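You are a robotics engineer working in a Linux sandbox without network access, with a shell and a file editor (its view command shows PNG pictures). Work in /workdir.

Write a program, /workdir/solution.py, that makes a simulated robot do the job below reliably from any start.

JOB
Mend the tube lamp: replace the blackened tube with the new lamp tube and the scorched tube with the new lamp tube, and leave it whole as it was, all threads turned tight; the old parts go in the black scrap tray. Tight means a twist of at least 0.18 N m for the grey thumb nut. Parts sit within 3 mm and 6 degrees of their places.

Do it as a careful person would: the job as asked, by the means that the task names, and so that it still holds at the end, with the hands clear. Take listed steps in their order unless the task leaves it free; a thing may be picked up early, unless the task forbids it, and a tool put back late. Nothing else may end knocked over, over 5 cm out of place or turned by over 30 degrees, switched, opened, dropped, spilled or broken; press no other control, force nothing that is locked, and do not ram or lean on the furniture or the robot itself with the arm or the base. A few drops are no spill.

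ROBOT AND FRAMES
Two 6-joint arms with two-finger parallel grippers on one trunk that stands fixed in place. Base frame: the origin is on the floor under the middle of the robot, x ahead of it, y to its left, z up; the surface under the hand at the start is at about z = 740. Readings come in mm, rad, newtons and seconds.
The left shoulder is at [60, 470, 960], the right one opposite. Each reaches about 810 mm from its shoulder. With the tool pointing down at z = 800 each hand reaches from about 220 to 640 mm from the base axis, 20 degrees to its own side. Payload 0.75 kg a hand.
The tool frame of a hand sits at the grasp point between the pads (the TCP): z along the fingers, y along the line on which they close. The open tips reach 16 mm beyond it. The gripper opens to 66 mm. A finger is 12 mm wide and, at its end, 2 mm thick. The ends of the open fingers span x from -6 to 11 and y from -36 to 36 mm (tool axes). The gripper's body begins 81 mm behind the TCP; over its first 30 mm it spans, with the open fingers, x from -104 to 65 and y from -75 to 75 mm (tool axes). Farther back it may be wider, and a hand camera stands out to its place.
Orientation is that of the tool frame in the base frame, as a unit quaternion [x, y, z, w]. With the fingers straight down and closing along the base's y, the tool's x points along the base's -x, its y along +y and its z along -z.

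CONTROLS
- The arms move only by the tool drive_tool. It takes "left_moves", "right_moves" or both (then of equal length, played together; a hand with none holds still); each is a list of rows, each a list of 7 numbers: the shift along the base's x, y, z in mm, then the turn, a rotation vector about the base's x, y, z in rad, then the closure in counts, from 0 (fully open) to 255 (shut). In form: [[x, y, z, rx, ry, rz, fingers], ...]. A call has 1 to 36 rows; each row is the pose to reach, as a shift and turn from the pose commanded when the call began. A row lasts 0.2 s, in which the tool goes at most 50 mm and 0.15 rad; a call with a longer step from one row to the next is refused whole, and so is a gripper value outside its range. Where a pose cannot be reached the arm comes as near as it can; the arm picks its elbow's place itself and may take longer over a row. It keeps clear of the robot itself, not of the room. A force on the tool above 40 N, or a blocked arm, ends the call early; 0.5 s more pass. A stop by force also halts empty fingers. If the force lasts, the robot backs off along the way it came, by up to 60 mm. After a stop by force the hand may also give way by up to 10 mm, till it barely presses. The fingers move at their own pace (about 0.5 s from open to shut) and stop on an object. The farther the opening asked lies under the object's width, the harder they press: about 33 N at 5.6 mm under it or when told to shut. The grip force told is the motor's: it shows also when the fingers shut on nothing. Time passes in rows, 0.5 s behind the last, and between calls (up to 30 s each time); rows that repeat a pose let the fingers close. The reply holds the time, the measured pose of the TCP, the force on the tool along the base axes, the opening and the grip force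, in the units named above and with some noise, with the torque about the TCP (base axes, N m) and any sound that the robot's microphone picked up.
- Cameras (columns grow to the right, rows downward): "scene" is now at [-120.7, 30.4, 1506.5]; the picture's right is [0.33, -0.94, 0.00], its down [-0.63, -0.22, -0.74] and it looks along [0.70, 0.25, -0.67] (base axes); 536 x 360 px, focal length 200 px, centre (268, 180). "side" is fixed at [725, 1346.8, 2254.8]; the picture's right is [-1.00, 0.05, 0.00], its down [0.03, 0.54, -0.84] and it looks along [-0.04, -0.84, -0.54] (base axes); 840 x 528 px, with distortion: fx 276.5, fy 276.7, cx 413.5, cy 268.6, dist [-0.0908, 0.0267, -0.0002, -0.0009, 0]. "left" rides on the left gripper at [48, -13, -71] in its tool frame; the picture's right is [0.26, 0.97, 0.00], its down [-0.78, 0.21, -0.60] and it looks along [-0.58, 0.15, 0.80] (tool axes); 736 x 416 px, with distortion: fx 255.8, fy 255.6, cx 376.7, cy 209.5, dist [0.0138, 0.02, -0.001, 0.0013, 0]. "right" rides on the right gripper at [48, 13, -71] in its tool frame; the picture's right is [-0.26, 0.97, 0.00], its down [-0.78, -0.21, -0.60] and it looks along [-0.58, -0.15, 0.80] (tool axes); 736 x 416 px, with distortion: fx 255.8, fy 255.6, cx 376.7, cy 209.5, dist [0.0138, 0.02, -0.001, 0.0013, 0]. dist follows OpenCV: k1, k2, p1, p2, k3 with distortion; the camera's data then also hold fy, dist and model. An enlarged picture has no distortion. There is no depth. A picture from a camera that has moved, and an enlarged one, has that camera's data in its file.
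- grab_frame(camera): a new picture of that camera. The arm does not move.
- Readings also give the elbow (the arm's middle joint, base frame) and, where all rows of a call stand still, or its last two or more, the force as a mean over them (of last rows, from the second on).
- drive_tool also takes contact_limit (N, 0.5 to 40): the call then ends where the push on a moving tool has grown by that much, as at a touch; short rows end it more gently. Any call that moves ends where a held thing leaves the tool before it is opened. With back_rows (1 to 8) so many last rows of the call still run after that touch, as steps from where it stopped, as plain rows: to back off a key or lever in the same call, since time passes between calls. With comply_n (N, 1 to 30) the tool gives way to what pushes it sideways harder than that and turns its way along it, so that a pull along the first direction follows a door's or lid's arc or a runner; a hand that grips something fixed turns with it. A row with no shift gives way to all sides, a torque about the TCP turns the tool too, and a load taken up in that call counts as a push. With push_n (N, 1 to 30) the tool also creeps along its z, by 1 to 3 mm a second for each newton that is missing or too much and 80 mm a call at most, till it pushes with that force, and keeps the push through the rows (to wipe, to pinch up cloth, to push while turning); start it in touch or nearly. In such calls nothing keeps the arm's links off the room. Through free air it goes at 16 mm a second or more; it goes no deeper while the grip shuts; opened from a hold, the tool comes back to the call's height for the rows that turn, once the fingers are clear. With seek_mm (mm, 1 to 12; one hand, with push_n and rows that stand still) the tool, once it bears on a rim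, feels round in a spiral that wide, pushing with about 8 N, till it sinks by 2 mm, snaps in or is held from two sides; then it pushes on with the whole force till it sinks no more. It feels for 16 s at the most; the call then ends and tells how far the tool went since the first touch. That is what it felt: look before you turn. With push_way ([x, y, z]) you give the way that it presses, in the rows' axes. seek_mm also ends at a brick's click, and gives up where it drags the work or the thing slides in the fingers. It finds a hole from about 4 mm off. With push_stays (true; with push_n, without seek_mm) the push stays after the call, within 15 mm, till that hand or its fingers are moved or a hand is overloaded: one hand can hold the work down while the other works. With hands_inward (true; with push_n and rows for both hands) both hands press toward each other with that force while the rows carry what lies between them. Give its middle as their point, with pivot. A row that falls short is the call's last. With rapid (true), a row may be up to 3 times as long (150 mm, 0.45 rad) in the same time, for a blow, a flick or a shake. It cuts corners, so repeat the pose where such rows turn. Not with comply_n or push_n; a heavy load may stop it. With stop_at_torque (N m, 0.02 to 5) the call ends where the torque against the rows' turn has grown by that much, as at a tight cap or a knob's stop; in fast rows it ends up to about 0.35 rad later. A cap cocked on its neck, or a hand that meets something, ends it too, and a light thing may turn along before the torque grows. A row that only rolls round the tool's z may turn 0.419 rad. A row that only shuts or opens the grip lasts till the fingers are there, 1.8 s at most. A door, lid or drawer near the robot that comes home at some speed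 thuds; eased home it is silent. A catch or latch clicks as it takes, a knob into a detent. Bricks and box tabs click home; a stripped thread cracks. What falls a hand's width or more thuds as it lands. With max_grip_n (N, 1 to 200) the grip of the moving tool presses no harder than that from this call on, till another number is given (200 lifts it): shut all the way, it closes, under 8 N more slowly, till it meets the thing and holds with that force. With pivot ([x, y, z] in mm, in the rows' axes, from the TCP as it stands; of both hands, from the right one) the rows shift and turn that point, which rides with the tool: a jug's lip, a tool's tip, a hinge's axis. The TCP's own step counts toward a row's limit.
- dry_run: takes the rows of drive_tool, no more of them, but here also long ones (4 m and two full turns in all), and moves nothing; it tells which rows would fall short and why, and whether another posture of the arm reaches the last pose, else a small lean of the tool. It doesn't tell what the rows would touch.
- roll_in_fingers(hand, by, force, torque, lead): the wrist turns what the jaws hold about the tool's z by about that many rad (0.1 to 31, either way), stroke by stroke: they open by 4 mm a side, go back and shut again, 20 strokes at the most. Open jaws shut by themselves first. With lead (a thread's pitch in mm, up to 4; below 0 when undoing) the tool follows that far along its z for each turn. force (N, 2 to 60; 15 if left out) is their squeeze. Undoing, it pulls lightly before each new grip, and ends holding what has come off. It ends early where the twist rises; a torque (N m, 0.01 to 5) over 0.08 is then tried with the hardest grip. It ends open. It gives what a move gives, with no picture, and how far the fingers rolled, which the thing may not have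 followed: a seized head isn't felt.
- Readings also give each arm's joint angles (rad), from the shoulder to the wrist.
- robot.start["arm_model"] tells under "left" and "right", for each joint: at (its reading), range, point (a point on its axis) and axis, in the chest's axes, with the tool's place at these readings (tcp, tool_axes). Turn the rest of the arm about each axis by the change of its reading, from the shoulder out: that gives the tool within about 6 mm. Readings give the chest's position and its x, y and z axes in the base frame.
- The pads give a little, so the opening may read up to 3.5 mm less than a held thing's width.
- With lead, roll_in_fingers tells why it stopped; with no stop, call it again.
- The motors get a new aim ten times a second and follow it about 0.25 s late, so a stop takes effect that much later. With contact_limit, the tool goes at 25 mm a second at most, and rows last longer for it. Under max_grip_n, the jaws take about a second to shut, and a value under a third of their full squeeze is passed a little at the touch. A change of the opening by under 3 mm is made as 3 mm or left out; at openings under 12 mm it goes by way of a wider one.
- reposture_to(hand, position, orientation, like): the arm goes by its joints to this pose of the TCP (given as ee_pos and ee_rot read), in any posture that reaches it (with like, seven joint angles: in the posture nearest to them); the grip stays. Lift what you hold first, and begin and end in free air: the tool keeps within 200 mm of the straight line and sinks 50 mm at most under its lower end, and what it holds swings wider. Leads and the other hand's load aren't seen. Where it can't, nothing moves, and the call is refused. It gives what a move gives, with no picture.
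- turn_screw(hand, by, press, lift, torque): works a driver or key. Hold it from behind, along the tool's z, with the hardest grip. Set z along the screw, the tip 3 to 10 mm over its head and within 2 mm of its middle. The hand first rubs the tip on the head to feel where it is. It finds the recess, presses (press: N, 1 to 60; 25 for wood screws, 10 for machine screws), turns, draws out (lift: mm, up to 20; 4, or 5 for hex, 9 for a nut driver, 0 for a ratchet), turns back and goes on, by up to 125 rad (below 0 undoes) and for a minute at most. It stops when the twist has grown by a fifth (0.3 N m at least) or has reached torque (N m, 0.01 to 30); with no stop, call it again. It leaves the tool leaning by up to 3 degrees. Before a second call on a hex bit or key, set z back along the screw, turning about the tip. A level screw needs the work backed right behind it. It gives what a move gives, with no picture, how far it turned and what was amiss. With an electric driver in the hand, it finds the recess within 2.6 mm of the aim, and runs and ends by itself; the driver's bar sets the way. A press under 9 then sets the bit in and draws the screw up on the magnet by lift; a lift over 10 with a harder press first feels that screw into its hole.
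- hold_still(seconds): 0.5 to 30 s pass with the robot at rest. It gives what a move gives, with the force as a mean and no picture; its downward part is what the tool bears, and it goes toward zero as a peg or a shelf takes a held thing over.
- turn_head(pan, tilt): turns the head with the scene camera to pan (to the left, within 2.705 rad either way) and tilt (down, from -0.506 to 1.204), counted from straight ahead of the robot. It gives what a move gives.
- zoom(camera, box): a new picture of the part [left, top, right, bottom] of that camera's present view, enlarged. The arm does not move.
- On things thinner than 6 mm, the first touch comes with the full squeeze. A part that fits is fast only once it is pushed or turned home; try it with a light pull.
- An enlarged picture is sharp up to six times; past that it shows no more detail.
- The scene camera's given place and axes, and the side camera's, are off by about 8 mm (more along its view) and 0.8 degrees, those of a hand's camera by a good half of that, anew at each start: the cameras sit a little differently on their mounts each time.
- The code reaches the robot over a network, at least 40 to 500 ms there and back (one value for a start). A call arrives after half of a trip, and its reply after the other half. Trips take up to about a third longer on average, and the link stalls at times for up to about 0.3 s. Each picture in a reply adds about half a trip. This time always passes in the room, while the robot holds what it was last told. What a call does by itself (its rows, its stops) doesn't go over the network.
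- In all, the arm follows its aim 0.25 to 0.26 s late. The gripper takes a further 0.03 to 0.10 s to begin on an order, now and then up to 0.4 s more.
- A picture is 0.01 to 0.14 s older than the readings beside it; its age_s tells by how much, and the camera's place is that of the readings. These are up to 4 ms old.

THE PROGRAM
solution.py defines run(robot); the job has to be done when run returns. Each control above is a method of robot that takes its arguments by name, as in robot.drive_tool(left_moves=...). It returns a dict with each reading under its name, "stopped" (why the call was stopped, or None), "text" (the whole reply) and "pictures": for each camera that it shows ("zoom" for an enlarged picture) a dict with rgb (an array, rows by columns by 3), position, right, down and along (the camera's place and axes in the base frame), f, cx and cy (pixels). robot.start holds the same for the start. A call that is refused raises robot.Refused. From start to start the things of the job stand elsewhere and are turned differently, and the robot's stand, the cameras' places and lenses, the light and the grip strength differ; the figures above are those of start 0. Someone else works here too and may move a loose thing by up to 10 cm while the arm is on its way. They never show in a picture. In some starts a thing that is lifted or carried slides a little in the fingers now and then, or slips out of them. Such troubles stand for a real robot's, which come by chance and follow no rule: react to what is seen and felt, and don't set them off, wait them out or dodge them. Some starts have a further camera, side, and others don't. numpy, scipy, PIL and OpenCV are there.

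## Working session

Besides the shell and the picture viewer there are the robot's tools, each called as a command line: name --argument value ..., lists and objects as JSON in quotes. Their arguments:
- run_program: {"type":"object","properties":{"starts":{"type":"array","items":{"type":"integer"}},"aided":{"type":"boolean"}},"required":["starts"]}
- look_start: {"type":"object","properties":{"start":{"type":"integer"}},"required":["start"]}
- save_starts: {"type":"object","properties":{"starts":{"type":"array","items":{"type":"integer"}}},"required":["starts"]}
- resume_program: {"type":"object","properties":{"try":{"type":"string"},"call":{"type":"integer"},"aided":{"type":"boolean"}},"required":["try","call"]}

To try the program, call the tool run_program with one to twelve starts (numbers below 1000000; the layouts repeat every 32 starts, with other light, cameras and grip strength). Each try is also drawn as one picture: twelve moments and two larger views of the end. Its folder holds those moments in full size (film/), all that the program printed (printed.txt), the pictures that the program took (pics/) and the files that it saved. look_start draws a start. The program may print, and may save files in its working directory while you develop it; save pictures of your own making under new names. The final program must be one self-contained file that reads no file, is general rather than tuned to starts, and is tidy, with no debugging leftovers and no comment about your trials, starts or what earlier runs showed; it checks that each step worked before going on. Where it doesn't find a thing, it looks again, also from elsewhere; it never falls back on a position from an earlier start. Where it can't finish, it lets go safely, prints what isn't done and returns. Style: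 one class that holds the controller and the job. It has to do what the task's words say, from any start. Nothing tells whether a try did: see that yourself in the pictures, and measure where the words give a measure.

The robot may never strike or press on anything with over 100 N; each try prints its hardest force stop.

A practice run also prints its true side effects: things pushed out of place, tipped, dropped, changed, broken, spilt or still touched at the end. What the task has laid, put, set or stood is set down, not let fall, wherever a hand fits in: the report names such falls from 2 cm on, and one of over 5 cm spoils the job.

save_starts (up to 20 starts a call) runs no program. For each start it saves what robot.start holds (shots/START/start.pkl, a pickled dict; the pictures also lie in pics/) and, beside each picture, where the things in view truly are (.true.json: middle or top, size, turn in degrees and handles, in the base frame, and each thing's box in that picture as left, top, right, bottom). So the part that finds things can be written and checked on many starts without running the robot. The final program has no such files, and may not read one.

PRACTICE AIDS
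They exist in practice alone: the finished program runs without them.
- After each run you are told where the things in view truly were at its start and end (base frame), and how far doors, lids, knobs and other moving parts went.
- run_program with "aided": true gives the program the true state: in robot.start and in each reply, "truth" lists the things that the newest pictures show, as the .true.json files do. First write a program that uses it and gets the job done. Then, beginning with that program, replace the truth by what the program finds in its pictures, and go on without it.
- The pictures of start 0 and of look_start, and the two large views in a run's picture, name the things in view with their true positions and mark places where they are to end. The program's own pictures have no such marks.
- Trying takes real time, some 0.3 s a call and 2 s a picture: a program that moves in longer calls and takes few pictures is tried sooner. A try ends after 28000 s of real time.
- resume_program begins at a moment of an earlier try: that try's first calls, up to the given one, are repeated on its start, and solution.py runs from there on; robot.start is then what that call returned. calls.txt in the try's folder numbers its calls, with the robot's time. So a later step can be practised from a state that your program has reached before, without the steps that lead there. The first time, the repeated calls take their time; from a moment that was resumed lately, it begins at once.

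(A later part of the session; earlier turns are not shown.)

```bash
cd /workdir && cat src/c_models.py src/d_ctl.py
```

```text
# ---------------------------------------------------------------- the things

SIDES = (-1, 1)
STUD_X, FLANGE, STUD_TOP = 122.0, 108.0, 119.0
NUT_RADIUS, NUT_HEIGHT = 12.6, 14.0
LAMP_BOX = (-135, -87, 0), (135, 153, 118)
P = dict(hw=132.3, hd=83.7, fx=110.0, arch=7.6, lip=89.0, hx=39.5, hy=9.1, hz=134.0, hr=4.0, rz=108.3, ry=149.1, rx=130.6,
         lx=100.2, l0=96.2, l1=141.2, wo=132.0, wi=113.6, wf=84.0, wz=87.7, bi=76.7, bz=88.5, li=108.0, lz=84.0,
         bw=16.0, bh=10.0, bl=24.0, br=3.0, gx=7.2, gr=6.0, gl=140.0, pw=6.6, ph=5.4, pl=13.0, tz=66.0, ty=85.0, t1=25.0, t2=75.0,
         fw=112.8, fd=74.6, fz=85.6, fhx=25.0, fhy=4.0, fhz=100.0, sw=105.0, sz=58.0, holer=3.2, nr=12.6, nh=3.3)


def finger_model(width):
    edges = []
    for s in SIDES:
        inner = width / 2
        edges += [line([-1.4, s * (inner + 0.4), 12], [-21.6, s * (inner + 5.9), -44], [Z], 30, kind="outline"),
                  line([10, s * (inner + 2.8), 14.2], [16.4, s * (inner + 16), -17], [Z], 24, kind="outline"),
                  line([1.4, s * inner, 15.95], [8.2, s * inner, 15.95], [Z], 8, kind="outline")]
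    return model(edges)


def finger_hulls(width):
    inner = width / 2
    corners = np.array([[-1, inner - 1, 17], [10.5, inner - 1, 17], [10.5, inner + 3, 17], [24, inner + 28, -40],
                        [30, inner + 30, -62], [-29, inner + 6, -58], [-29, inner + 30, -58]])
    return [corners * [1, s, 1] for s in SIDES]


def hood_edges(p=P):
    g = Record(**p)
    across = np.linspace(-0.97, 0.97, 40)
    edges = []
    for s in SIDES:
        edges += [line([s * g.hw, -g.hd, FLANGE], [s * g.hw, g.hd, FLANGE], [Z, s * X], 30),
                  line([s * g.hw, -g.hd, g.lip], [s * g.hw, g.hd, g.lip], [s * X], 20),
                  line([s * g.fx, -g.hd, FLANGE], [s * g.fx, g.hd, FLANGE], [Z], 24, kind="seam"),
                  line([-g.hx + 3, s * (g.hy - g.hr), g.hz - g.hr], [g.hx - 3, s * (g.hy - g.hr), g.hz - g.hr], [Z, s * Y], 14, radius=g.hr),
                  line([s * (g.hx - g.hr), -g.hy + 2, g.hz - g.hr], [s * (g.hx - g.hr), g.hy - 2, g.hz - g.hr], [Z, s * X], 4, radius=g.hr),
                  edge(np.c_[across * g.fx, 0 * across + s * g.hd, FLANGE + g.arch * (1 - across ** 2)], X, [Z, s * Y]),
                  line([-g.hw, s * g.hd, g.lip], [g.hw, s * g.hd, g.lip], [s * Y], 40)]
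        edges += [line([s * g.fx, t * g.hd, FLANGE], [s * g.hw, t * g.hd, FLANGE], [Z, t * Y], 5) for t in SIDES]
    solids = [([-g.hw, -g.hd, g.lip], [g.hw, g.hd, FLANGE]), ([-g.hx, -g.hy, 110], [g.hx, g.hy, g.hz - 1]),
              ([-70, -g.hd, 100], [70, g.hd, FLANGE + 0.7 * g.arch])]
    return edges, solids


def rear_edges(p=P):
    g = Record(**p)
    edges = [line([-g.rx + 3, g.ry - 2, g.rz - 2], [g.rx - 3, g.ry - 2, g.rz - 2], [Z, Y], 40, radius=2)]
    edges += [line([-g.lx, y, g.rz], [g.lx, y, g.rz], [Z], 30) for y in (g.l0, g.l1)]
    for s in SIDES:
        edges += [line([s * (g.rx - 2), g.hd + 3, g.rz - 2], [s * (g.rx - 2), g.ry - 3, g.rz - 2], [Z, s * X], 12, radius=2),
                  line([s * g.lx, g.l0, g.rz], [s * g.lx, g.l1, g.rz], [Z], 8)]
    return edges, [([-g.rx, g.hd - 1, 0], [g.rx, g.ry, g.rz])]


def closed_lamp(p=P):
    (hood, hood_solids), (rear, rear_solids) = hood_edges(p), rear_edges(p)
    return model(hood + rear, hood_solids + rear_solids, (0, 0, FLANGE))


def frame_edges(p=P):
    g = Record(**p)
    edges = [line([-g.wo, -g.wf, g.wz], [g.wo, -g.wf, g.wz], [Z, -Y], 40),
             line([-105, -g.bi, g.bz], [105, -g.bi, g.bz], [Z, Y], 34)]
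    solids = [([-g.wo, -g.wf, 80], [g.wo, -g.bi, g.bz])]
    for s in SIDES:
        edges += [line([s * g.wo, -g.wf, g.wz], [s * g.wo, 84, g.wz], [Z, s * X], 30),
                  line([s * g.wi, -75, g.wz], [s * g.wi, 80, g.wz], [Z, -s * X], 30)]
        edges += [line([s * STUD_X, 0, g.wz + 4], [s * STUD_X, 0, STUD_TOP - 1], [face], 6, radius=3 * t, kind="outline")
                  for t in SIDES for face in [0 * Z]]
        solids.append(np.sort([[s * g.wi, -g.wf, 0], [s * g.wo, 84, g.wz]], 0))
    return edges, solids


def box_edges(low, high, radius=0.0, pitch=3.0):
    """The twelve edges of a box, rounded by a radius."""
    middle, half = (np.array(low) + high) / 2, (np.array(high) - low) / 2 - radius
    edges = []
    for along, a, b in ((X, Y, Z), (Y, Z, X), (Z, X, Y)):
        count = max(3, int(2 * round(half @ along) / pitch))
        for s in SIDES:
            for t in SIDES:
                edges.append(line(middle + half * (s * a + t * b - along), middle + half * (s * a + t * b + along),
                                  [s * a, t * b], count, radius=radius))
    return edges


def tube_edges(p=P):
    """The tube, with the origin where its plug leaves its base and the plug along y."""
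    g = Record(**p)
    base, plug = ([-g.bw, -g.bl, -g.bh], [g.bw, 0, g.bh]), ([-g.pw, 0, -g.ph], [g.pw, g.pl, g.ph])
    edges = box_edges(*base, radius=g.br, pitch=2.7) + box_edges(*plug, pitch=2.7)
    for s in SIDES:
        edges += [line([s * g.gx, -g.bl - 2, 0], [s * g.gx, 5 - g.gl, 0], [0 * Z], 24, radius=t * g.gr, kind="outline") for t in SIDES]
        edges.append(line([s * g.gx - 3, 3 - g.gl, 0], [s * g.gx + 3, 3 - g.gl, 0], [-Y], 3, radius=3, kind="outline"))
    glass = [([s * g.gx - 4.6, 2 - g.gl, -4.6], [s * g.gx + 4.6, -g.bl, 4.6]) for s in SIDES]
    return edges, [base, plug, *glass]


def tube_model(p=P):
    return model(*tube_edges(p), (0, -12, 0))


def moved(edges, solids, offset):
    return [{**e, "points": e["points"] + offset} for e in edges], [np.array(s) + offset for s in solids]


def reflector_model(p=P):
    g = Record(**p)
    handle = [-g.fhx, -g.fhy, g.fz], [g.fhx, g.fhy, g.fhz]
    edges = box_edges(*handle)
    for s in SIDES:
        edges += [line([s * g.fw, -g.fd, g.fz], [s * g.fw, g.fd, g.fz], [Z], 30),
                  line([-g.fw, s * g.fd, g.fz], [g.fw, s * g.fd, g.fz], [Z], 44)]
    return model(edges, [handle], (0, 0, g.fz))


def open_lamp(sockets=(), p=P):
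    """The lamp without its hood, with tubes in the given sockets."""
    parts = [frame_edges(p), rear_edges(p)]
    parts += [moved(*tube_edges(p), [[-p["t2"], -p["t1"], p["t1"], p["t2"]][k], p["ty"], p["tz"]]) for k in sockets]
    return model(sum((edges for edges, _ in parts), []), sum((solids for _, solids in parts), []), (0, 20, 85))


def hood_model(p=P):
    edges, solids = hood_edges(p)
    return model(edges + [ring([s * STUD_X, 0, FLANGE], p["holer"], 10) for s in SIDES], solids, (0, 0, FLANGE))


def nut_model(p=P):
    return model([ring(NUT_HEIGHT * Z, p["nr"], 32), ring(NUT_HEIGHT * Z, p["nh"], 10)], centre=(0, 0, NUT_HEIGHT))

# ---------------------------------------------------------------- the controller and the job

CAMERA = {"left": ([48.4, -12.8, -71], [0.259, 0.966, 0], [-0.579, 0.155, 0.8]),
          "right": ([48.4, 12.8, -71], [-0.259, 0.966, 0], [-0.579, -0.155, 0.8])}
FREE = (10, 10, 10, 3, 3, 3)
STANDING = (6, 6, 2.5, 0.5, 0.5, 2)
OPEN = 66.0


class Mender:
    def __init__(self, robot):
        self.robot = robot
        self.reading = robot.start
        self.left, self.right = self.make_arm("left", -1), self.make_arm("right", 1)
        self.arms = [self.left, self.right]

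    def make_arm(self, name, sign):
        arm = Record(name=name, sign=sign, shoulder=np.array([60.0, -470.0 * sign, 960.0]), opening=OPEN,
                     offsets=np.zeros(6), way=np.zeros(6), bias=np.zeros((2, 6)))
        picture = self.robot.start["pictures"].get(name) or self.robot.grab_frame(camera=name)["pictures"][name]
        arm.picture = {**picture, "rgb": np.zeros_like(picture["rgb"])}
        camera = shift(*picture["position"])
        camera[:3, :3] = Rotation.from_matrix(np.c_[picture["right"], picture["down"], picture["along"]]).as_matrix()
        arm.camera = inverse(self.read_pose(arm)) @ camera
        arm.command = self.joints(arm)
        return arm

    # ---- readings

    def call(self, control, **arguments):
        self.reading = getattr(self.robot, control)(**arguments)
        return self.reading

    def read_pose(self, arm):
        pose = shift(*self.reading[arm.name + "_ee_pos"])
        pose[:3, :3] = Rotation.from_quat(self.reading[arm.name + "_ee_rot"]).as_matrix()
        return pose

    def joints(self, arm):
        """The joints' readings, made finer with the TCP's."""
        q = np.array(self.reading[arm.name + "_joint angles"])[JOINTS]
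        slope = jacobian(arm, q)[:3]
        rest = self.reading[arm.name + "_ee_pos"] - forward(arm, q)[:3, 3]
        return q + slope.T @ np.linalg.solve(slope @ slope.T + 4e4 * np.eye(3), rest)

    def width(self, arm):
        return self.reading[arm.name + "_gripper_width"]

    def tool(self, arm):
        """The tool's true pose, as far as the joints' offsets are known."""
        return forward(arm, self.joints(arm) + arm.offsets)

    def margin(self, arm, pose):
        """How far, in rad, the nearest joint stays from its limit at a pose, or at each of a stack."""
        q = solve(arm, pose) - arm.offsets
        return np.minimum(q - JOINT_LOW, JOINT_HIGH - q).min(-1)

    # ---- motion

    def lag(self, arm, q, way):
        """How far each joint comes to rest from its command after moving the given way."""
        load = gravity(q)
        sag = [0.0005, 0.001, 0.007, 0, 0.0005, 0] + load * [0, 0.048, 0, 0, 0.015, 0]
        friction = [0.0025, 0.002, 0.004, 0.0025, 0.004, 0.0035] + abs(load) * [0, 0.03, 0.011, 0, 0, 0]
        return sag - way * friction + np.where(way > 0, arm.bias[1], arm.bias[0])

    def commands(self, arm, path):
        """Joint commands that lead the joints along a path in spite of sag and friction."""
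        anchor = self.joints(arm)
        lag = anchor - arm.command
        arm.driven = np.zeros(6, bool)
        result = []
        for q in path:
            moved = abs(q - anchor) > 0.0012
            arm.way = np.where(moved, np.sign(q - anchor), arm.way)
            arm.driven |= moved
            lag = np.where(moved, self.lag(arm, q, arm.way), lag)
            anchor = np.where(moved, q, anchor)
            result.append(q - lag)
        return result

    def send(self, arm, commands, openings=None, **options):
        openings = [arm.opening] * len(commands) if openings is None else openings
        rows = []
        last = arm.command
        for q, opening in zip(commands, openings):
            step = difference(forward(arm, q), forward(arm, last))
            parts = int(max(norm(step[:3]) / 45, norm(step[3:]) / (0.42 if options.get("rapid") else 0.14))) + 1
            rows += [(last + (q - last) * (k + 1) / parts, opening) for k in range(parts)]
            last = q
        for first in range(0, len(rows), 36):
            origin, moves, spin = forward(arm, arm.command), [], np.zeros(3)
            for q, opening in rows[first:first + 36]:
                step = difference(forward(arm, q), origin)
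                if norm(step[3:]) > 1 and step[3:] @ spin < 0:
                    step[3:] -= 2 * np.pi * unit(step[3:])
                spin = step[3:]
                moves.append([*map(float, step), float(np.clip(255 * (1 - opening / OPEN), 0, 255))])
            reply = self.call("drive_tool", **{arm.name + "_moves": moves}, **options)
            arm.command, arm.opening = q, opening
            if reply["stopped"]:
                print("STOP", reply["stopped"])
                arm.command = self.joints(arm) - self.lag(arm, self.joints(arm), arm.way)
                return False
        return True

    def route(self, arm, start, goal, speed, spin):
        """Joint angles along a straight line, with the wrist turning the way that its limits allow."""
        q0, q1 = start + arm.offsets, solve(arm, goal)
        origin = forward(arm, q0)[:3, 3]
        count = int(np.ceil(5 * max(norm(goal[:3, 3] - origin) / speed, abs(q1 - q0)[[0, 3, 5]].max() / spin,
                                    norm(difference(goal, forward(arm, q0))[3:]) / spin))) + 2
        path = []
        for share in ease(count):
            pose = forward(arm, q0 + share * (q1 - q0))
            pose[:3, 3] = origin + share * (goal[:3, 3] - origin)
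            path.append(solve(arm, pose) - arm.offsets)
        return path

    def move(self, arm, *goals, speed=140, spin=0.45, free=True, **options):
        path = [self.joints(arm)]
        for goal in goals:
            path += self.route(arm, path[-1], goal, speed, spin)
        done = self.send(arm, self.commands(arm, path[1:]), **options)
        self.note(arm, path[-1], free)
        if done and free:
            error = np.clip(self.joints(arm) - path[-1], -0.012, 0.012)
            for k, way in enumerate(SIDES):
                arm.bias[k] += 0.15 * error * (arm.driven & (arm.way == way))
        return done

    def note(self, *a):
        pass

    def settle(self, arm, goal, within=0.8, tries=4):
        for _ in range(tries):
            error = difference(goal, self.tool(arm))
            if norm(error[:3]) < within and norm(error[3:]) < 0.012:
                break
            self.move(arm, goal, speed=30)

    def jump(self, arm, goal):
        """Go by the joints through free air; this also makes the command known."""
        q = solve(arm, goal) - arm.offsets
        command = self.commands(arm, [q])[0]
        pose = forward(arm, command)
        self.call("reposture_to", hand=arm.name, position=pose[:3, 3].tolist(),
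                  orientation=Rotation.from_matrix(pose[:3, :3]).as_quat().tolist(),
                  like=np.insert(command, 2, 0).tolist())
        arm.command = command
        self.note(arm, q, "jump")

    def grip(self, arm, opening, force=None):
        options = {} if force is None else {"max_grip_n": force}
        self.send(arm, [arm.command] * 2, [opening] * 2, **options)
        return self.width(arm)

    def park(self, arm):
        self.jump(arm, hand([290, -560 * arm.sign, 1060], 0))

    # ---- seeing

    def look(self, arm, box=None, masked=True):
        if box is None:
            picture = self.robot.grab_frame(camera=arm.name)["pictures"][arm.name]
        else:
            picture = self.robot.zoom(camera=arm.name, box=box)["pictures"]["zoom"]
        tool = self.tool(arm)
        view = make_view(picture, tool @ arm.camera)
        view.arm, view.q, view.tool, view.picture, view.width = arm, self.joints(arm), tool, picture, self.width(arm)
        if masked:
            self.mask_fingers(view)
        return view

    def mask_fingers(self, view):
        for hull in finger_hulls(view.width):
            block(view, apply(view.tool, hull))

    def look_at(self, arm, points):
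        """An enlarged picture round the points."""
        view = make_view(arm.picture, self.tool(arm) @ arm.camera)
        spots = pixels(view, points)
        half = min(max(((spots.max(0) - spots.min(0)) / view.size).max(), 0.2), 1) * view.size / 2
        middle = np.clip((spots.max(0) + spots.min(0)) / 2, half, view.size - half)
        return self.look(arm, [int(round(v)) for v in (*(middle - half), *(middle + half))])

    def calibrate_camera(self, arm, views):
        """Find how the camera sits on the hand from the edges of the open fingers."""
        shape = finger_model(views[0].width)
        for view in views:
            view.pose = arm.camera
        starts = [locate(view, shape, np.eye(4), (4, 4, 4, 0.6, 0.6, 0.6), 25).pose for view in views]
        fit = max((track(views, shape, start, (4, 4, 4, 0.5, 0.5, 0.5), (6, 4, 3)) for start in starts),
                  key=lambda f: f.score)
        arm.camera = inverse(fit.pose) @ arm.camera
        print(arm.name, "camera", arm.camera[:3, 3], fit.share)
        for view in views:
            view.pose, view.maps = view.tool @ arm.camera, None
            self.mask_fingers(view)

    def calibrate_joints(self, fixes):
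        """Fit the joints' offsets and the lamp's place to sightings of the lamp."""
        def residuals(x):
            lamp, offsets = on_table(*x[12:]), {"left": x[:6], "right": x[6:12]}
            rows = [x[:12] / 0.06]
            for arm, q, relative in fixes:
                error = difference(lamp @ shift(z=FLANGE), forward(arm, q + offsets[arm.name]) @ relative @ shift(z=FLANGE))
                rows.append(np.r_[error[:3] / 1.5, error[3:] / 0.005])
            return np.concatenate(rows)
        start = np.r_[self.left.offsets, self.right.offsets, self.lamp[:2, 3], yaw_of(self.lamp)]
        x = least_squares(residuals, least_squares(residuals, start, loss="soft_l1").x, loss="cauchy", f_scale=2).x
        self.left.offsets, self.right.offsets, self.lamp = x[:6], x[6:12], on_table(*x[12:])
        return residuals(x)[12:].reshape(-1, 6)

    def viewpoints(self, arm, target, count, distances, floor):
        """Well spread tool poses from which the camera sees a point from above, clear of the fingers."""
        random = np.random.default_rng(0)
        sight = unit(np.array([-0.3, -0.13 * arm.sign, 0.93]))
        across = unit(np.cross(target - arm.shoulder, Z))
        poses = []
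        for lean in (20, 35, 50, 65):
            for _ in range(600):
                pose = (turn(across, random.uniform(-10, lean)) @ turn(np.cross(across, Z), random.uniform(-15, 15))
                        @ hand([0, 0, 0], random.uniform(-160, 160)))
                line_of_sight = pose[:3, :3] @ sight
                pose[:3, 3] = target - random.uniform(*distances) * line_of_sight - apply(pose, arm.camera[:3, 3])
                if line_of_sight[2] < -0.55 and pose[2, 3] > floor and pose[0, 3] > 200 and self.margin(arm, pose) > 0.08:
                    poses.append(pose)
            if len(poses) > 80:
                break
        if not poses:
            return []
        angles = np.array([solve(arm, pose) for pose in poses]) * [2, 2, 1.5, 1, 1, 0.5]
        chosen = [int(np.linalg.norm(angles - angles.mean(0), axis=1).argmin())]
        while len(chosen) < min(count, len(poses)):
            chosen.append(int(np.linalg.norm(angles[:, None] - angles[chosen], axis=2).min(1).argmax()))
        return [poses[k] for k in sorted(chosen, key=lambda k: angles[k, 5])]

    def survey(self):
        self.overview = []
        for arm in self.arms:
            self.park(arm)
        for arm in self.arms:
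            views = []
            for x, y, heading, lean in ((300, 560, 0, -15), (430, 560, 0, -5), (440, 250, 0, -5), (300, 150, 0, -15)):
                self.jump(arm, hand([x, -y * arm.sign, 1090], heading, lean))
                views.append(self.look(arm, masked=False))
            self.park(arm)
            self.calibrate_camera(arm, views)
            self.overview += views
        shape = closed_lamp()
        fits = []
        for view in self.overview[2:4] + self.overview[6:]:
            for guess in search(view, shape, (280, -200), (620, 480), np.arange(-170, -9, 4.0), cell=4.0, count=2):
                fits.append((locate(view, shape, guess, (15, 15, 15, 4, 4, 4), 12), view))
        fit, view = max(fits, key=lambda f: f[0].score)
        print([(round(f.score), round(f.share, 2)) for f, v in fits])
        self.lamp = on_table(*fit.pose[:2, 3], yaw_of(fit.pose))
        fixes = [(v.arm, v.q, inverse(v.tool) @ f.pose) for f, v in fits
                 if f.share > 0.65 and f.score > 0.5 * fit.score and norm(f.pose[:3, 3] - fit.pose[:3, 3]) < 90]
        for arm in self.arms:
            self.calibrate_joints(fixes)
            for pose in self.viewpoints(arm, apply(self.lamp, [0, 20, FLANGE]), 7, (170, 300), 930):
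                self.jump(arm, pose)
                view = self.look(arm)
                self.overview.append(view)
                fit = locate(view, shape, self.lamp, FREE, 45)
                if fit.share > 0.6 and fit.support > 60:
                    fixes.append((arm, view.q, inverse(view.tool) @ fit.pose))
                    res = self.calibrate_joints(fixes)
                self.debug("cal", view, shape, fit)
            self.park(arm)
        print(np.degrees(self.left.offsets), np.degrees(self.right.offsets), self.lamp[:2, 3], yaw_of(self.lamp), len(fixes), np.median(abs(res), 0) * 1.48)
        for view in self.overview:
            view.tool = forward(view.arm, view.q + view.arm.offsets)
            view.pose = view.tool @ view.arm.camera

    def debug(self, *a):
        pass
```

```bash
cd /workdir && cat src/e_job.py dev/devlib.py dev/x4.py dev/x5.py
```

```text
    # ---- nuts

    def fix_lamp(self, arm, shape):
        view = self.look(arm)
        fit = locate(view, shape, on_table(*self.lamp[:2, 3], yaw_of(self.lamp)), STANDING, 20)
        self.debug("lamp", view, shape, fit)
        if fit.share > 0.55:
            self.lamp = fit.pose
        return view

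    def stud(self, side):
        """A frame on the hood's flange round a stud, with the base's headings."""
        return self.lamp @ shift(side * STUD_X, 0, FLANGE) @ turn(Z, -yaw_of(self.lamp))

    def plan_strokes(self, side):
        """The arm and the lean that give the longest stroke round a stud."""
        plans = []
        stud = self.stud(side)
        for arm in self.arms:
            outward = stud[:3, 3] - arm.shoulder
            headings = np.degrees(np.arctan2(outward[1], outward[0])) + np.arange(-180, 181, 3.0)
            for lean in (0, 10, 17, 24, 30, 36):
                poses = np.array([stud @ pinch([0, 0, 3], heading, lean) for heading in headings])
                bad = np.minimum(self.margin(arm, poses), self.margin(arm, shift(z=25) @ poses)) < 0.04
                bad[[0, -1]] = True
                if not bad[60]:
                    first, last = np.flatnonzero(bad[:60])[-1] + 1, np.flatnonzero(bad[60:])[0] + 59
                    worth = headings[last] - headings[first] - 2 * lean - norm(outward) / 50
                    plans.append(Record(arm=arm, side=side, lean=lean, first=headings[first], last=headings[last],
                                        middle=headings[60], worth=worth))
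        return max(plans, key=lambda plan: plan.worth)

    def nut_grip(self, plan, heading, height):
        return self.stud(plan.side) @ pinch([0, 0, height + 3], heading, plan.lean)

    def stroke(self, plan, start, end, height, rise=0.0):
        """Joint angles that carry the fingers round the stud."""
        step = 22.0 if plan.lean == 0 else 7.0
        count = int(abs(end - start) / step) + 3
        shares = np.cumsum(np.minimum(np.minimum(np.arange(1, count + 1), np.arange(count, 0, -1)), 2.5))
        return [solve(plan.arm, self.nut_grip(plan, start + s * (end - start), height + s * rise)) - plan.arm.offsets
                for s in shares / shares[-1]]

    def play(self, arm, *parts, **options):
        """One call made of joint paths and of openings for the fingers."""
        path, openings, opening = [self.joints(arm)], [], arm.opening
        for part in parts:
            if np.isscalar(part):
                part, opening = path[-1:] * 2, part
            elif isinstance(part, np.ndarray):
                part = self.route(arm, path[-1], part, 40, 0.45)
            path += part
            openings += [opening] * len(part)
        done = self.send(arm, self.commands(arm, path[1:]), openings, **options)
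        self.note(arm, path[-1], False)
        return done

    def undo_nut(self, side):
        plan = self.plan_strokes(side)
        arm, shape, turns = plan.arm, closed_lamp(), 0.0
        print("nut", side, arm.name, plan.lean, plan.first, plan.last)
        span = (plan.last - plan.first) / 360
        self.move(arm, self.nut_grip(plan, plan.middle, 20) @ shift(z=-70))
        self.fix_lamp(arm, shape)
        self.play(arm, 44.0, self.nut_grip(plan, plan.middle, 3))
        self.fix_lamp(arm, shape)
        self.play(arm, self.stroke(plan, plan.middle, plan.first, 2), rapid=True)
        while turns < 12:
            view = self.fix_lamp(arm, shape)
            nut = track([view], nut_model(), self.stud(side) @ shift(z=turns), (2, 2, 1, 0.1, 0.1, 0.1))
            print("   nut off stud", (inverse(self.stud(side)) @ nut.pose)[:3, 3], nut.share)
            self.settle(arm, self.nut_grip(plan, plan.first, turns), 1.2)
            self.play(arm, 0.0, self.stroke(plan, plan.first, plan.last, turns, span), rapid=True, max_grip_n=25)
            turns += span
            self.show(arm, f"turned {turns:.2f}", self.stud(side))
            if turns > 4:
                self.move(arm, self.nut_grip(plan, plan.last, turns + 6), speed=30, free=False)
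                short = difference(self.nut_grip(plan, plan.last, turns + 6), self.tool(arm))[2]
                self.show(arm, f"pulled, short {short:.1f}", self.stud(side))
                if short < 2.5:
                    break
            self.play(arm, self.nut_grip(plan, plan.last, turns), 44.0,
                      self.stroke(plan, plan.last, plan.first, turns), rapid=True)
        self.move(arm, self.nut_grip(plan, plan.last, 25), speed=40)
        self.play(arm, self.stroke(plan, plan.last, plan.middle, 25))
        self.look(arm)
        return plan

    # ---- parking

    def map_table(self):
        votes, looks = np.sum([bare_table([v for v in self.overview if v.arm is arm], self.lamp)[:2] for arm in self.arms], 0)
        bare = ((votes > 0) & (votes >= 0.4 * looks)).astype(np.uint8)
        local = apply(inverse(self.lamp), MAP_POINTS)[..., :2]
        outside = np.maximum(np.array(LAMP_BOX[0][:2]) - local, local - LAMP_BOX[1][:2]).max(2)
        bare[(looks == 0) & (outside < 70)] = 1
        bare = cv2.morphologyEx(cv2.morphologyEx(bare, cv2.MORPH_CLOSE, np.ones((3, 3))), cv2.MORPH_OPEN, np.ones((7, 7)))
        labels = cv2.connectedComponents(bare | (outside <= 0))[1]
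        self.bare = (labels == np.median(labels[outside <= 0])) & (outside > 0)
        self.taken = []

    def room(self):
        """The distance of each of the map's cells from anything that isn't bare table."""
        bare = self.bare.astype(np.uint8)
        for pose, box in self.taken:
            cells = (apply(pose, corners(*box))[:, :2] - MAP_LOW) / MAP_CELL
            cv2.fillConvexPoly(bare, cv2.convexHull(cells.round().astype(np.int32)), 0)
        return cv2.distanceTransform(np.pad(bare, 1), cv2.DIST_L2, 5)[1:-1, 1:-1] * MAP_CELL

    def places(self, box, yaws):
        """Poses on the table for a thing with this box, and the room that each leaves round it."""
        room, poses, rooms = self.room(), [], []
        reach = int(np.linalg.norm(corners(*box)[:, :2], axis=1).max() / MAP_CELL) + 1
        for yaw in yaws:
            footprint = np.zeros((2 * reach + 1, 2 * reach + 1), np.uint8)
            cells = apply(turn(Z, yaw), corners(*box))[:, :2] / MAP_CELL + reach
            cv2.fillConvexPoly(footprint, cv2.convexHull(cells.round().astype(np.int32)), 1)
            least = cv2.erode(room, footprint, borderValue=0)[::2, ::2]
            stack = np.tile(turn(Z, yaw), ((least > 5).sum(), 1, 1))
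            stack[:, :3, 3] = MAP_POINTS[::2, ::2][least > 5] - box[0][2] * Z
            poses.append(stack)
            rooms.append(least[least > 5])
        return np.concatenate(poses), np.concatenate(rooms)

    def set_down(self, arm, goal, level):
        """Carry what is held at a level, put it down at the goal and let go."""
        here = self.tool(arm)
        self.move(arm, shift(z=max(level - here[2, 3], 0)) @ here, shift(z=max(level - goal[2, 3], 0)) @ goal, shift(z=12) @ goal)
        self.move(arm, shift(z=-4) @ goal, speed=20, free=False)
        self.show(arm, "down", shift(*goal[:3, 3]))
        self.play(arm, shift(z=0.5) @ self.tool(arm), self.width(arm) + 16)
        self.move(arm, shift(z=40) @ self.tool(arm), speed=60)

    def park_nut(self, plan):
        arm = plan.arm
        box = (-15, -15, 0), (15, 15, 14)
        poses, rooms = self.places(box, np.arange(-150, 151, 30))
        grip = pinch([0, 0, 3], 0, plan.lean)
        good = np.minimum(self.margin(arm, poses @ grip), self.margin(arm, shift(z=150) @ poses @ grip)) > 0.15
        lamp = np.linalg.norm(poses[:, :2, 3] - self.lamp[:2, 3], axis=1)
        worth = np.where(good, np.minimum(rooms, 25) + np.minimum(lamp, 420) / 10 - abs(solve(arm, poses @ grip)[:, 5]) - rooms / 10, -1e9)
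        place = poses[worth.argmax()]
        self.set_down(arm, place @ grip, 900)
        self.taken.append((place, ((-30, -30, 0), (30, 30, 14))))
        print("nut parked", place[:3, 3])
        self.look(arm)
        self.move(arm, shift(z=130) @ self.tool(arm))
        self.park(arm)

    def park_plate(self, box, tip):
        plans = []
        poses, rooms = self.places(box, yaw_of(self.lamp) + np.arange(-180, 180, 10))
        for arm in self.arms:
            for heading in (0, 180):
                for lean in (0, 10, -10, 20, -20, 30):
                    grip = pinch([0, 0, tip], heading, lean)
                    if min(self.margin(arm, shift(z=z) @ self.lamp @ grip) for z in (0, 70)) < 0.05:
                        continue
                    good = np.minimum(self.margin(arm, poses @ grip), self.margin(arm, shift(z=150) @ poses @ grip)) > 0.05
                    swing = abs(solve(arm, poses @ grip)[:, 5] - solve(arm, self.lamp @ grip)[5])
                    worth = np.where(good, np.minimum(rooms, 20) - abs(lean) / 3 - swing * 2 - rooms / 20, -1e9)
                    plans.append(Record(arm=arm, grip=grip, place=poses[worth.argmax()], worth=worth.max(), lean=lean))
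        plan = max(plans, key=lambda p: p.worth)
        print("plate", plan.arm.name, plan.lean, plan.worth, plan.place[:3, 3], yaw_of(plan.place))
        return plan

    def take_hood(self):
        box = (-133, -85, 88.5), (133, 85, 134)
        plan = self.hood
        arm, shape = plan.arm, closed_lamp()
        self.move(arm, self.lamp @ plan.grip @ shift(z=-90))
        self.fix_lamp(arm, shape)
        self.play(arm, 44.0, shift(z=3) @ self.lamp @ plan.grip)
        self.fix_lamp(arm, shape)
        self.settle(arm, self.lamp @ plan.grip, 1.0)
        self.grip(arm, 0, 200)
        self.show(arm, "hood gripped", self.lamp)
        self.look(arm)
        for z in (10, 25, 60):
            self.move(arm, self.lamp @ shift(z=z) @ plan.grip, speed=30, free=False)
            self.show(arm, f"hood up {z}", self.lamp)
            self.look(arm)
        self.set_down(arm, plan.place @ plan.grip, 930)
        self.move(arm, shift(z=130) @ self.tool(arm))
        self.park(arm)

# ---- dev only
import pickle, time
np.set_printoptions(precision=2, suppress=True, linewidth=170)
def draw(view, items, sc=1):
    im = cv2.resize(cv2.cvtColor(view.picture['rgb'], cv2.COLOR_RGB2BGR), None, fx=sc, fy=sc, interpolation=cv2.INTER_CUBIC)
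    for shape, pose in items:
        s = project(view, shape, pose)
        if not len(s.index): continue
        find_edges(view, s, 3); miss = abs(s.found - (s.spots * s.normal).sum(1)[:, None]); good = ((miss < 1.3) & (s.belief > 0)).any(1)
        for p, g, c in zip(s.spots, good, s.clear):
            if c: cv2.circle(im, tuple(np.int32(((p + .5) * sc - .5) * 16)), 13, (0, 170, 0) if g else (0, 0, 255), -1, cv2.LINE_AA, 4)
    return im
class Dev(Mender):
    def __init__(s, robot):
        s.truth = None
        if hasattr(robot, 'grab_frame'):
            class Tap:
                start = robot.start
                Refused = robot.Refused
                def __getattr__(t, name):
                    def f(**k):
                        r = getattr(robot, name)(**k)
                        if r.get('truth'): s.truth = r['truth']
                        return r
                    return f
            robot_ = Tap()
        else: robot_ = robot
        s.moves = []; s.views = []; s.ncall = 0; s.tag = ''; s.truth = robot.start.get('truth')
        super().__init__(robot_)
    def call(s, c, **k):
        s.ncall += 1
        r = super().call(c, **k)
        return r
    def look(s, arm, box=None, masked=True):
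        s.ncall += 1
        v = super().look(arm, box, masked)
        v.n = s.ncall
        s.views.append(dict(n=s.ncall, tag=s.tag, arm=arm.name, q=v.q, offsets=arm.offsets.copy(), camera=arm.camera.copy(), width=v.width, picture=v.picture, box=box, lamp=getattr(s, 'lamp', None), items=[]))
        return v
    def note(s, arm, goal, free):
        r = s.reading
        s.moves.append(dict(n=s.ncall, arm=arm.name, q=s.joints(arm), goal=goal, cmd=arm.command.copy(), way=arm.way.copy(), driven=arm.driven.copy(), free=free, F=r[arm.name + '_wrist_force'], T=r[arm.name + '_torque'], tag=s.tag, bias=arm.bias.copy()))
    def debug(s, tag, view, shape, fit):
        print(f'  [{view.n}] {tag} share {fit.share:.2f} sup {fit.support:.0f} at', fit.pose[:3, 3], np.degrees(rotvec(inverse(levelled(fit.pose)) @ fit.pose))[:2], f'{yaw_of(fit.pose):.1f}')
        for d in s.views:
            if d['n'] == view.n: d['items'].append((tag, inverse(view.pose) @ fit.pose))
        cv2.imwrite(f'd{view.n:04d}_{tag}.jpg', draw(view, [(shape, fit.pose)]))
    def show(s, arm, tag='', frame=np.eye(4)):
        r = s.reading; T = inverse(frame) @ s.tool(arm); h = arm.name
        print(f"[{s.ncall}] {tag} t={r['time_s']:.0f} p={T[:3,3]} z={T[:3,2]} F={r[h+'_wrist_force']} T={r[h+'_torque']} w={r[h+'_gripper_width']} f={r[h+'_finger_force']}")
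    def checkpoint(s, name):
        st = {k: v for k, v in s.__dict__.items() if k not in ('robot', 'reading', 'views', 'moves', 'overview', 'truth')}
        pickle.dump(st, open(f'state_{name}.pkl', 'wb')); print('CHECKPOINT', name, s.ncall, s.reading['time_s'])
    def tour(s, arm, target, n, dist, floor, tag, zoom=0):
        s.tag = tag
        for pose in s.viewpoints(arm, target, n, dist, floor):
            s.jump(arm, pose); s.look(arm)
            if zoom: s.look_at(arm, target + corners((-zoom, -zoom, 0), (zoom, zoom, 0)))
        s.tag = ''
    def restore(s):
        import base64, zlib
        old = s.arms
        s.__dict__.update(pickle.loads(zlib.decompress(base64.b64decode(STATE)))); s.overview = []
        for a, o in zip(s.arms, old): s.fresh(a, o)
    def fresh(s, a, o):
        for k, v in vars(o).items():
            if not hasattr(a, k): setattr(a, k, v)
    def true(s, *names):
        for t in s.truth or []:
            if t['name'] in names and 'centre' in t: print('  TRUE', t['name'], apply(inverse(s.lamp), t['centre']), t.get('size'), t.get('yaw'), t.get('tilt'), t.get('foot_top_z'))
    def dump(s):
        pickle.dump(dict(views=s.views, moves=s.moves), open('log.pkl', 'wb'))
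def run(robot):
    m = Dev(robot); m.restore()
    try:
        arm = m.right; shape = open_lamp(range(4)); grip = pinch([25, 73, 59], 90, 20)
        m.move(arm, m.lamp @ shift(z=90) @ grip)
        m.fix_lamp(arm, shape)
        m.play(arm, 44.0, m.lamp @ shift(z=25) @ grip)
        m.fix_lamp(arm, shape)
        m.settle(arm, m.lamp @ shift(z=25) @ grip, 1.0)
        m.move(arm, m.lamp @ grip, speed=30); m.fix_lamp(arm, shape); m.settle(arm, m.lamp @ grip, 0.8)
        m.grip(arm, 0, 200); F = m.lamp.copy(); m.show(arm, 'gripped', F @ shift(*grip[:3, 3])); m.look(arm); m.checkpoint('gripped')
        for k in range(1, 13):
            m.move(arm, F @ shift(y=-2 * k) @ grip, speed=15, free=False); m.show(arm, f'pull {2*k}', F @ shift(*grip[:3, 3]))
            if k % 3 == 0: m.look(arm); m.true('tube lamp', 'scorched tube')
        m.checkpoint('end')
    finally: m.dump()
def run(robot):
    m = Dev(robot); m.restore()
    try:
        arm = m.right; grip = pinch([25, 73, 59], 90, 20); F = m.lamp.copy()
        m.move(arm, F @ shift(y=-18) @ grip); m.look(arm); m.look_at(arm, apply(F, corners((0, 40, 50), (50, 90, 80))))
        m.move(arm, F @ shift(y=-19, z=18) @ grip); m.look_at(arm, apply(F, corners((0, 40, 50), (50, 90, 80))))
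        m.move(arm, F @ shift(y=-19, z=55) @ grip); m.look(arm); m.look_at(arm, apply(F, corners((0, 40, 50), (50, 90, 80))))
        m.move(arm, F @ shift(y=-18) @ grip); m.settle(arm, F @ shift(y=-17) @ grip, .6)
        for y in [-14, -10, -6, -3, 0, 2, 4, 6, 8, 10, 12, 14, 16, 19, 22, 26]:
            m.move(arm, F @ shift(y=y) @ grip, speed=15, free=False); m.show(arm, f'push {y}', F @ shift(*grip[:3, 3]))
            if 'sound' in m.reading['text'] or 'click' in m.reading['text']: print([l for l in m.reading['text'].split('\n') if 'sound' in l or 'click' in l], [k for k in m.reading if 'left' not in k and 'right' not in k])
            if y in (0, 8, 16, 26): m.look(arm); m.true('tube lamp', 'scorched tube')
        m.checkpoint('end')
    finally: m.dump()
```

```bash
cd /workdir && cat off.py truth.py sheet.py rep.py dev/x3.py dev/x2.py; ls runs; ls runs/020_start3 | head -30; ls shots/3 shots/3/pics; nproc; free -g
```

```text
from lib import *
from sheet import sheet
import glob,json
def load(run,state=None):
    V=pickle.load(open(f'runs/{run}/log.pkl','rb'))['views']
    S=pickle.load(open(f'runs/{run}/state_{state}.pkl','rb')) if state else None
    out=[]
    for d in V:
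        a=Record(name=d['arm'],sign=-1 if d['arm']=='left' else 1); a.shoulder=np.array([60,-470.*a.sign,960]); a.offsets=d['offsets']; a.camera=d['camera']
        if S: a=S[d['arm']]
        tool=forward(a,d['q']+a.offsets); v=make_view(d['picture'],tool@a.camera); v.tool=tool; v.arm=a; v.picture=d['picture']; v.n=d['n']; v.tag=d['tag']; v.width=d['width']; v.box=d['box']; v.q=d['q']; v.lamp=d['lamp']
        v.items={k:v.pose@T for k,T in d['items']}
        for h in finger_hulls(d['width']): block(v,apply(tool,h))
        out.append(v)
    return out,S
def upright(M): return np.ascontiguousarray(M.swapaxes(0,1)[::-1,::-1])
def plan(view,frame,z,lo,hi,px=3,grid=10,axes=(0,1,2)):
    """view laid on plane axes[2]=z of frame, with grid labels"""
    a,b=np.meshgrid(np.arange(lo[0],hi[0],1/px),np.arange(hi[1],lo[1],-1/px)); Pn=np.zeros(a.shape+(3,)); Pn[...,axes[0]]=a;Pn[...,axes[1]]=b;Pn[...,axes[2]]=z
    im=cv2.remap(view.picture['rgb'][...,::-1].copy(),pixels(view,apply(frame,Pn)).astype(np.float32),None,cv2.INTER_CUBIC)
    for x in range(int(np.ceil(lo[0]/grid))*grid,int(hi[0]),grid):
        for y in range(int(np.ceil(lo[1]/grid))*grid,int(hi[1]),grid):
            p=(int(round((x-lo[0])*px)),int(round((hi[1]-y)*px))); big=x%(5*grid)==0 and y%(5*grid)==0
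            cv2.circle(im,p,2 if big else 0,(255,0,0) if big else (0,0,255),-1)
            if big: cv2.putText(im,f'{x},{y}',(p[0]+3,p[1]-3),0,.38,(255,0,0),1)
    return im
def bundle(Vs,Ts,builds,p,free,radii=(7,5,4,3,3),prior=3,doubt=(5,5,5,2,2,2)):
    p=dict(p); p0=dict(p); Ts=list(Ts)
    for r in radii:
        cache={}
        def get(b,k=None):
            if (b,k) not in cache: q=dict(p); q.update({k:p[k]+.05} if k else {}); cache[b,k]=b(p=q)
            return cache[b,k]
        Hs=np.eye(len(free))/prior**2; gs=np.array([(p0[k]-p[k])/prior**2 for k in free]); tot=cnt=0
        for j,v in enumerate(Vs):
            rr=int(round(r*max(1,(v.focal[0]/256)**.5))); M=get(builds[j])
            f=track([v],M,Ts[j],doubt,(rr,rr)); Ts[j]=f.pose
            if not f.used: continue
            s=f.used[0][1]; eye=apply(inverse(f.pose),v.pose[:3,3]); base=seen_from(M,eye)[0][s.index]
            Jt=np.array([((seen_from(get(builds[j],k),eye)[0][s.index]-base)/.05*s.rows[:,:3]).sum(1) if len(get(builds[j],k).points)==len(M.points) else 0*s.weight for k in free]).T
            k=s.match.argmax(1); e=s.miss[np.arange(len(k)),k]; w=s.match.max(1)/(1+(e/(rr*.4))**2)*s.weight; Jp=s.rows
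            A=Jp.T@(Jp*w[:,None])+np.diag(1/np.r_[doubt[:3],np.radians(doubt[3:])]**2); B=Jp.T@(Jt*w[:,None])
            Hs+=Jt.T@(Jt*w[:,None])-B.T@np.linalg.solve(A,B); gs+=Jt.T@(w*e)-B.T@np.linalg.solve(A,Jp.T@(w*e)); tot+=(w*e*e).sum(); cnt+=w.sum()
        for k,d in zip(free,np.linalg.solve(Hs,gs)): p[k]+=d
    sd=np.sqrt(np.diag(np.linalg.inv(Hs)))
    print(f'rms {np.sqrt(tot/cnt):.2f} n {cnt:.0f}',' '.join(f'{k}={p[k]:.1f}({s:.1f})' for k,s in zip(free,sd)))
    return p,Ts
def setp(p,keys):
    import re
    s=open('src/c_models.py').read(); i=s.index('P = dict('); j=s.index(')',i)
    body=s[i:j]
    for k in keys: body=re.sub(r'\b'+k+r'=[-\d.]+',f'{k}={round(float(p[k]),1)}',body)
    open('src/c_models.py','w').write(s[:i]+body+s[j:])
import json,glob,pickle,numpy as np
def things(s):
    th={}
    for f in glob.glob(f'shots/{s}/pics/*.true.json'):
        for t in json.load(open(f))['things']:
            if 'centre' in t and 'size' in t:
                th[(t['name'],tuple(t['centre']))]=t
    out={}
    for k,t in sorted(th.items()): out.setdefault(t['name'],[]).append(t)
    return out
if __name__=='__main__':
  SL=np.array([60,470]);SR=np.array([60,-470])
  for s in range(32):
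    T=things(s);h=T['lamp hood'][0];c=np.array(h['centre'][:2]);a=np.radians(h['yaw'])
    X=np.array([np.cos(a),np.sin(a)]);Y=np.array([-X[1],X[0]])
    d=lambda p:f"{np.linalg.norm(p-SL):4.0f}/{np.linalg.norm(p-SR):4.0f}"
    print(f"{s:2d} yaw{h['yaw']:5.0f} nutL",d(c-122*X),'nutR',d(c+122*X),'hood',d(c),'sock',*[d(c+x*X+60*Y) for x in(-75,-25,25,75)],'scrap',d(np.array(T['black scrap tray'][0]['centre'][:2])) if 'black scrap tray' in T else None)
import cv2,numpy as np,sys
def sheet(files,out,cols=3,scale=1.0,labels=None):
    ims=[]
    for i,f in enumerate(files):
        im=cv2.imread(f) if isinstance(f,str) else f.copy()
        if scale!=1: im=cv2.resize(im,None,fx=scale,fy=scale,interpolation=cv2.INTER_AREA if scale<1 else cv2.INTER_CUBIC)
        if labels: cv2.putText(im,str(labels[i]),(4,16),0,0.55,(0,0,255),2)
        ims.append(im)
    h=max(i.shape[0] for i in ims);w=max(i.shape[1] for i in ims)
    rows=(len(ims)+cols-1)//cols
    S=np.zeros((rows*h,cols*w,3),np.uint8)
    for k,im in enumerate(ims):
        S[k//cols*h:k//cols*h+im.shape[0],k%cols*w:k%cols*w+im.shape[1]]=im
    cv2.imwrite(out,S)
if __name__=='__main__':
    import os
    sheet(sys.argv[4:],sys.argv[1],int(sys.argv[2]),float(sys.argv[3]),[f.split('/')[1][:14]+' '+os.path.basename(f)[:-4] for f in sys.argv[4:]])
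def rep(f,a,b,n=1):
    s=open(f).read(); assert s.count(a)>=1,('missing',a[:60]); assert n==0 or s.count(a)==n,('count',s.count(a),a[:60]); open(f,'w').write(s.replace(a,b))
def meth(f,name,new):
    """replace def name (method or function) by new text"""
    import re
    s=open(f).read(); m=re.search(r'^( *)def '+name+r'\(',s,re.M); assert m,name
    ind=len(m.group(1)); e=re.search(r'\n+(?= {0,%d}\S)|\Z'%ind,s[m.end():]); 
    open(f,'w').write(s[:m.start()]+new.strip('\n')+s[m.end()+e.start():]+('' if e.group(0) else '\n'))
def run(robot):
    m = Dev(robot); m.restore()
    try:
        arm = m.left; shape = open_lamp(); grip = shift(z=-30) @ m.hood.grip
        m.move(arm, m.lamp @ grip @ shift(z=-90))
        m.fix_lamp(arm, shape); m.true('lamp reflector', 'lamp tube')
        m.play(arm, 36.0, shift(z=4) @ m.lamp @ grip)
        m.fix_lamp(arm, shape)
        m.settle(arm, m.lamp @ grip, 1.0)
        m.grip(arm, 0, 200); m.show(arm, 'gripped', m.lamp); m.look(arm)
        for z in (10, 35, 70):
            m.move(arm, m.lamp @ shift(z=z) @ grip, speed=30, free=False); m.show(arm, f'up {z}', m.lamp); m.look(arm)
        up = m.hood.place @ shift(z=170) @ grip
        m.move(arm, up)
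        m.tag = 'side'
        m.jump(m.right, hand([330, -90, 950], 55, 35)); m.look(m.right); m.look_at(m.right, apply(m.hood.place @ shift(z=170), corners((-120, -80, 20), (120, 80, 100)))); m.true('lamp reflector')
        m.move(arm, m.hood.place @ shift(z=62) @ grip)
        m.look_at(m.right, apply(m.hood.place, corners((-130, -80, 90), (130, 80, 160))))
        m.move(arm, m.hood.place @ shift(z=47) @ grip, speed=15, free=False); m.show(arm, 'on hood', m.hood.place @ grip @ turn(Y, 180 - 20))
        m.look_at(m.right, apply(m.hood.place, corners((-130, -80, 90), (130, 80, 160))))
        m.play(arm, shift(z=0.5) @ m.tool(arm), 30.0); m.move(arm, shift(z=100) @ m.tool(arm)); m.grip(arm, 66)
        m.look_at(m.right, apply(m.hood.place, corners((-130, -80, 90), (130, 80, 160)))); m.true('lamp reflector')
        m.park(m.right); m.park(arm); m.checkpoint('refl')
        for a in m.arms:
            m.grip(a, 66); m.tour(a, apply(m.lamp, [0, 30, 66]), 6, (150, 230), 900, 'open', 90); m.park(a)
            m.true('lamp tube', 'blackened tube', 'scorched tube')
        print({t['name'] for t in m.truth})
        m.tour(arm, apply(m.hood.place, [0, 0, 135]), 4, (170, 260), 880, 'refl'); m.park(arm)
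        m.checkpoint('end')
    finally: m.dump()
def run(robot):
    m = Dev(robot)
    try:
        m.survey(); m.map_table(); box = (-133, -85, 88.5), (133, 85, 134); m.hood = m.park_plate(box, 119); m.taken.append((m.hood.place, box)); m.checkpoint('survey')
        for side in SIDES:
            m.park_nut(m.undo_nut(side))
        m.checkpoint('nuts')
        m.take_hood(); m.checkpoint('hood')
        for arm in m.arms:
            m.tour(arm, apply(m.lamp, [0, 10, 90]), 5, (170, 260), 930, 'refl'); m.park(arm)
        m.tour(m.hood.arm, apply(m.hood.place, [0, 0, 108]), 4, (170, 260), 930, 'hood'); m.park(m.hood.arm)
        m.checkpoint('end')
    finally: m.dump()
002_start1
004_start1
005_start1
006_start1
007_start1
008_start1
009_start1
010_start1
011_start1
012_start1
013_start1
014_start1
014_start10
014_start13
015_start1
015_start3
015_start9
016_start1
016_start3
017_start3
018_start3
019_start3
020_start3
021_start3
calls.txt
d0270_lamp.jpg
d0272_lamp.jpg
d0274_lamp.jpg
film
film.png
log.pkl
pics
printed.txt
solution.py
state_end.pkl
state_gripped.pkl
shots/3:
pics
start.pkl

shots/3/pics:
000_left.json
000_left.png
000_left.true.json
000_right.json
000_right.png
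000_right.true.json
000_scene.json
000_scene.png
000_scene.true.json
000_side.json
000_side.png
000_side.true.json
2
               total        used        free      shared  buff/cache   available
Mem:               3           0           3           0           0           3
Swap:              0           0           0
```

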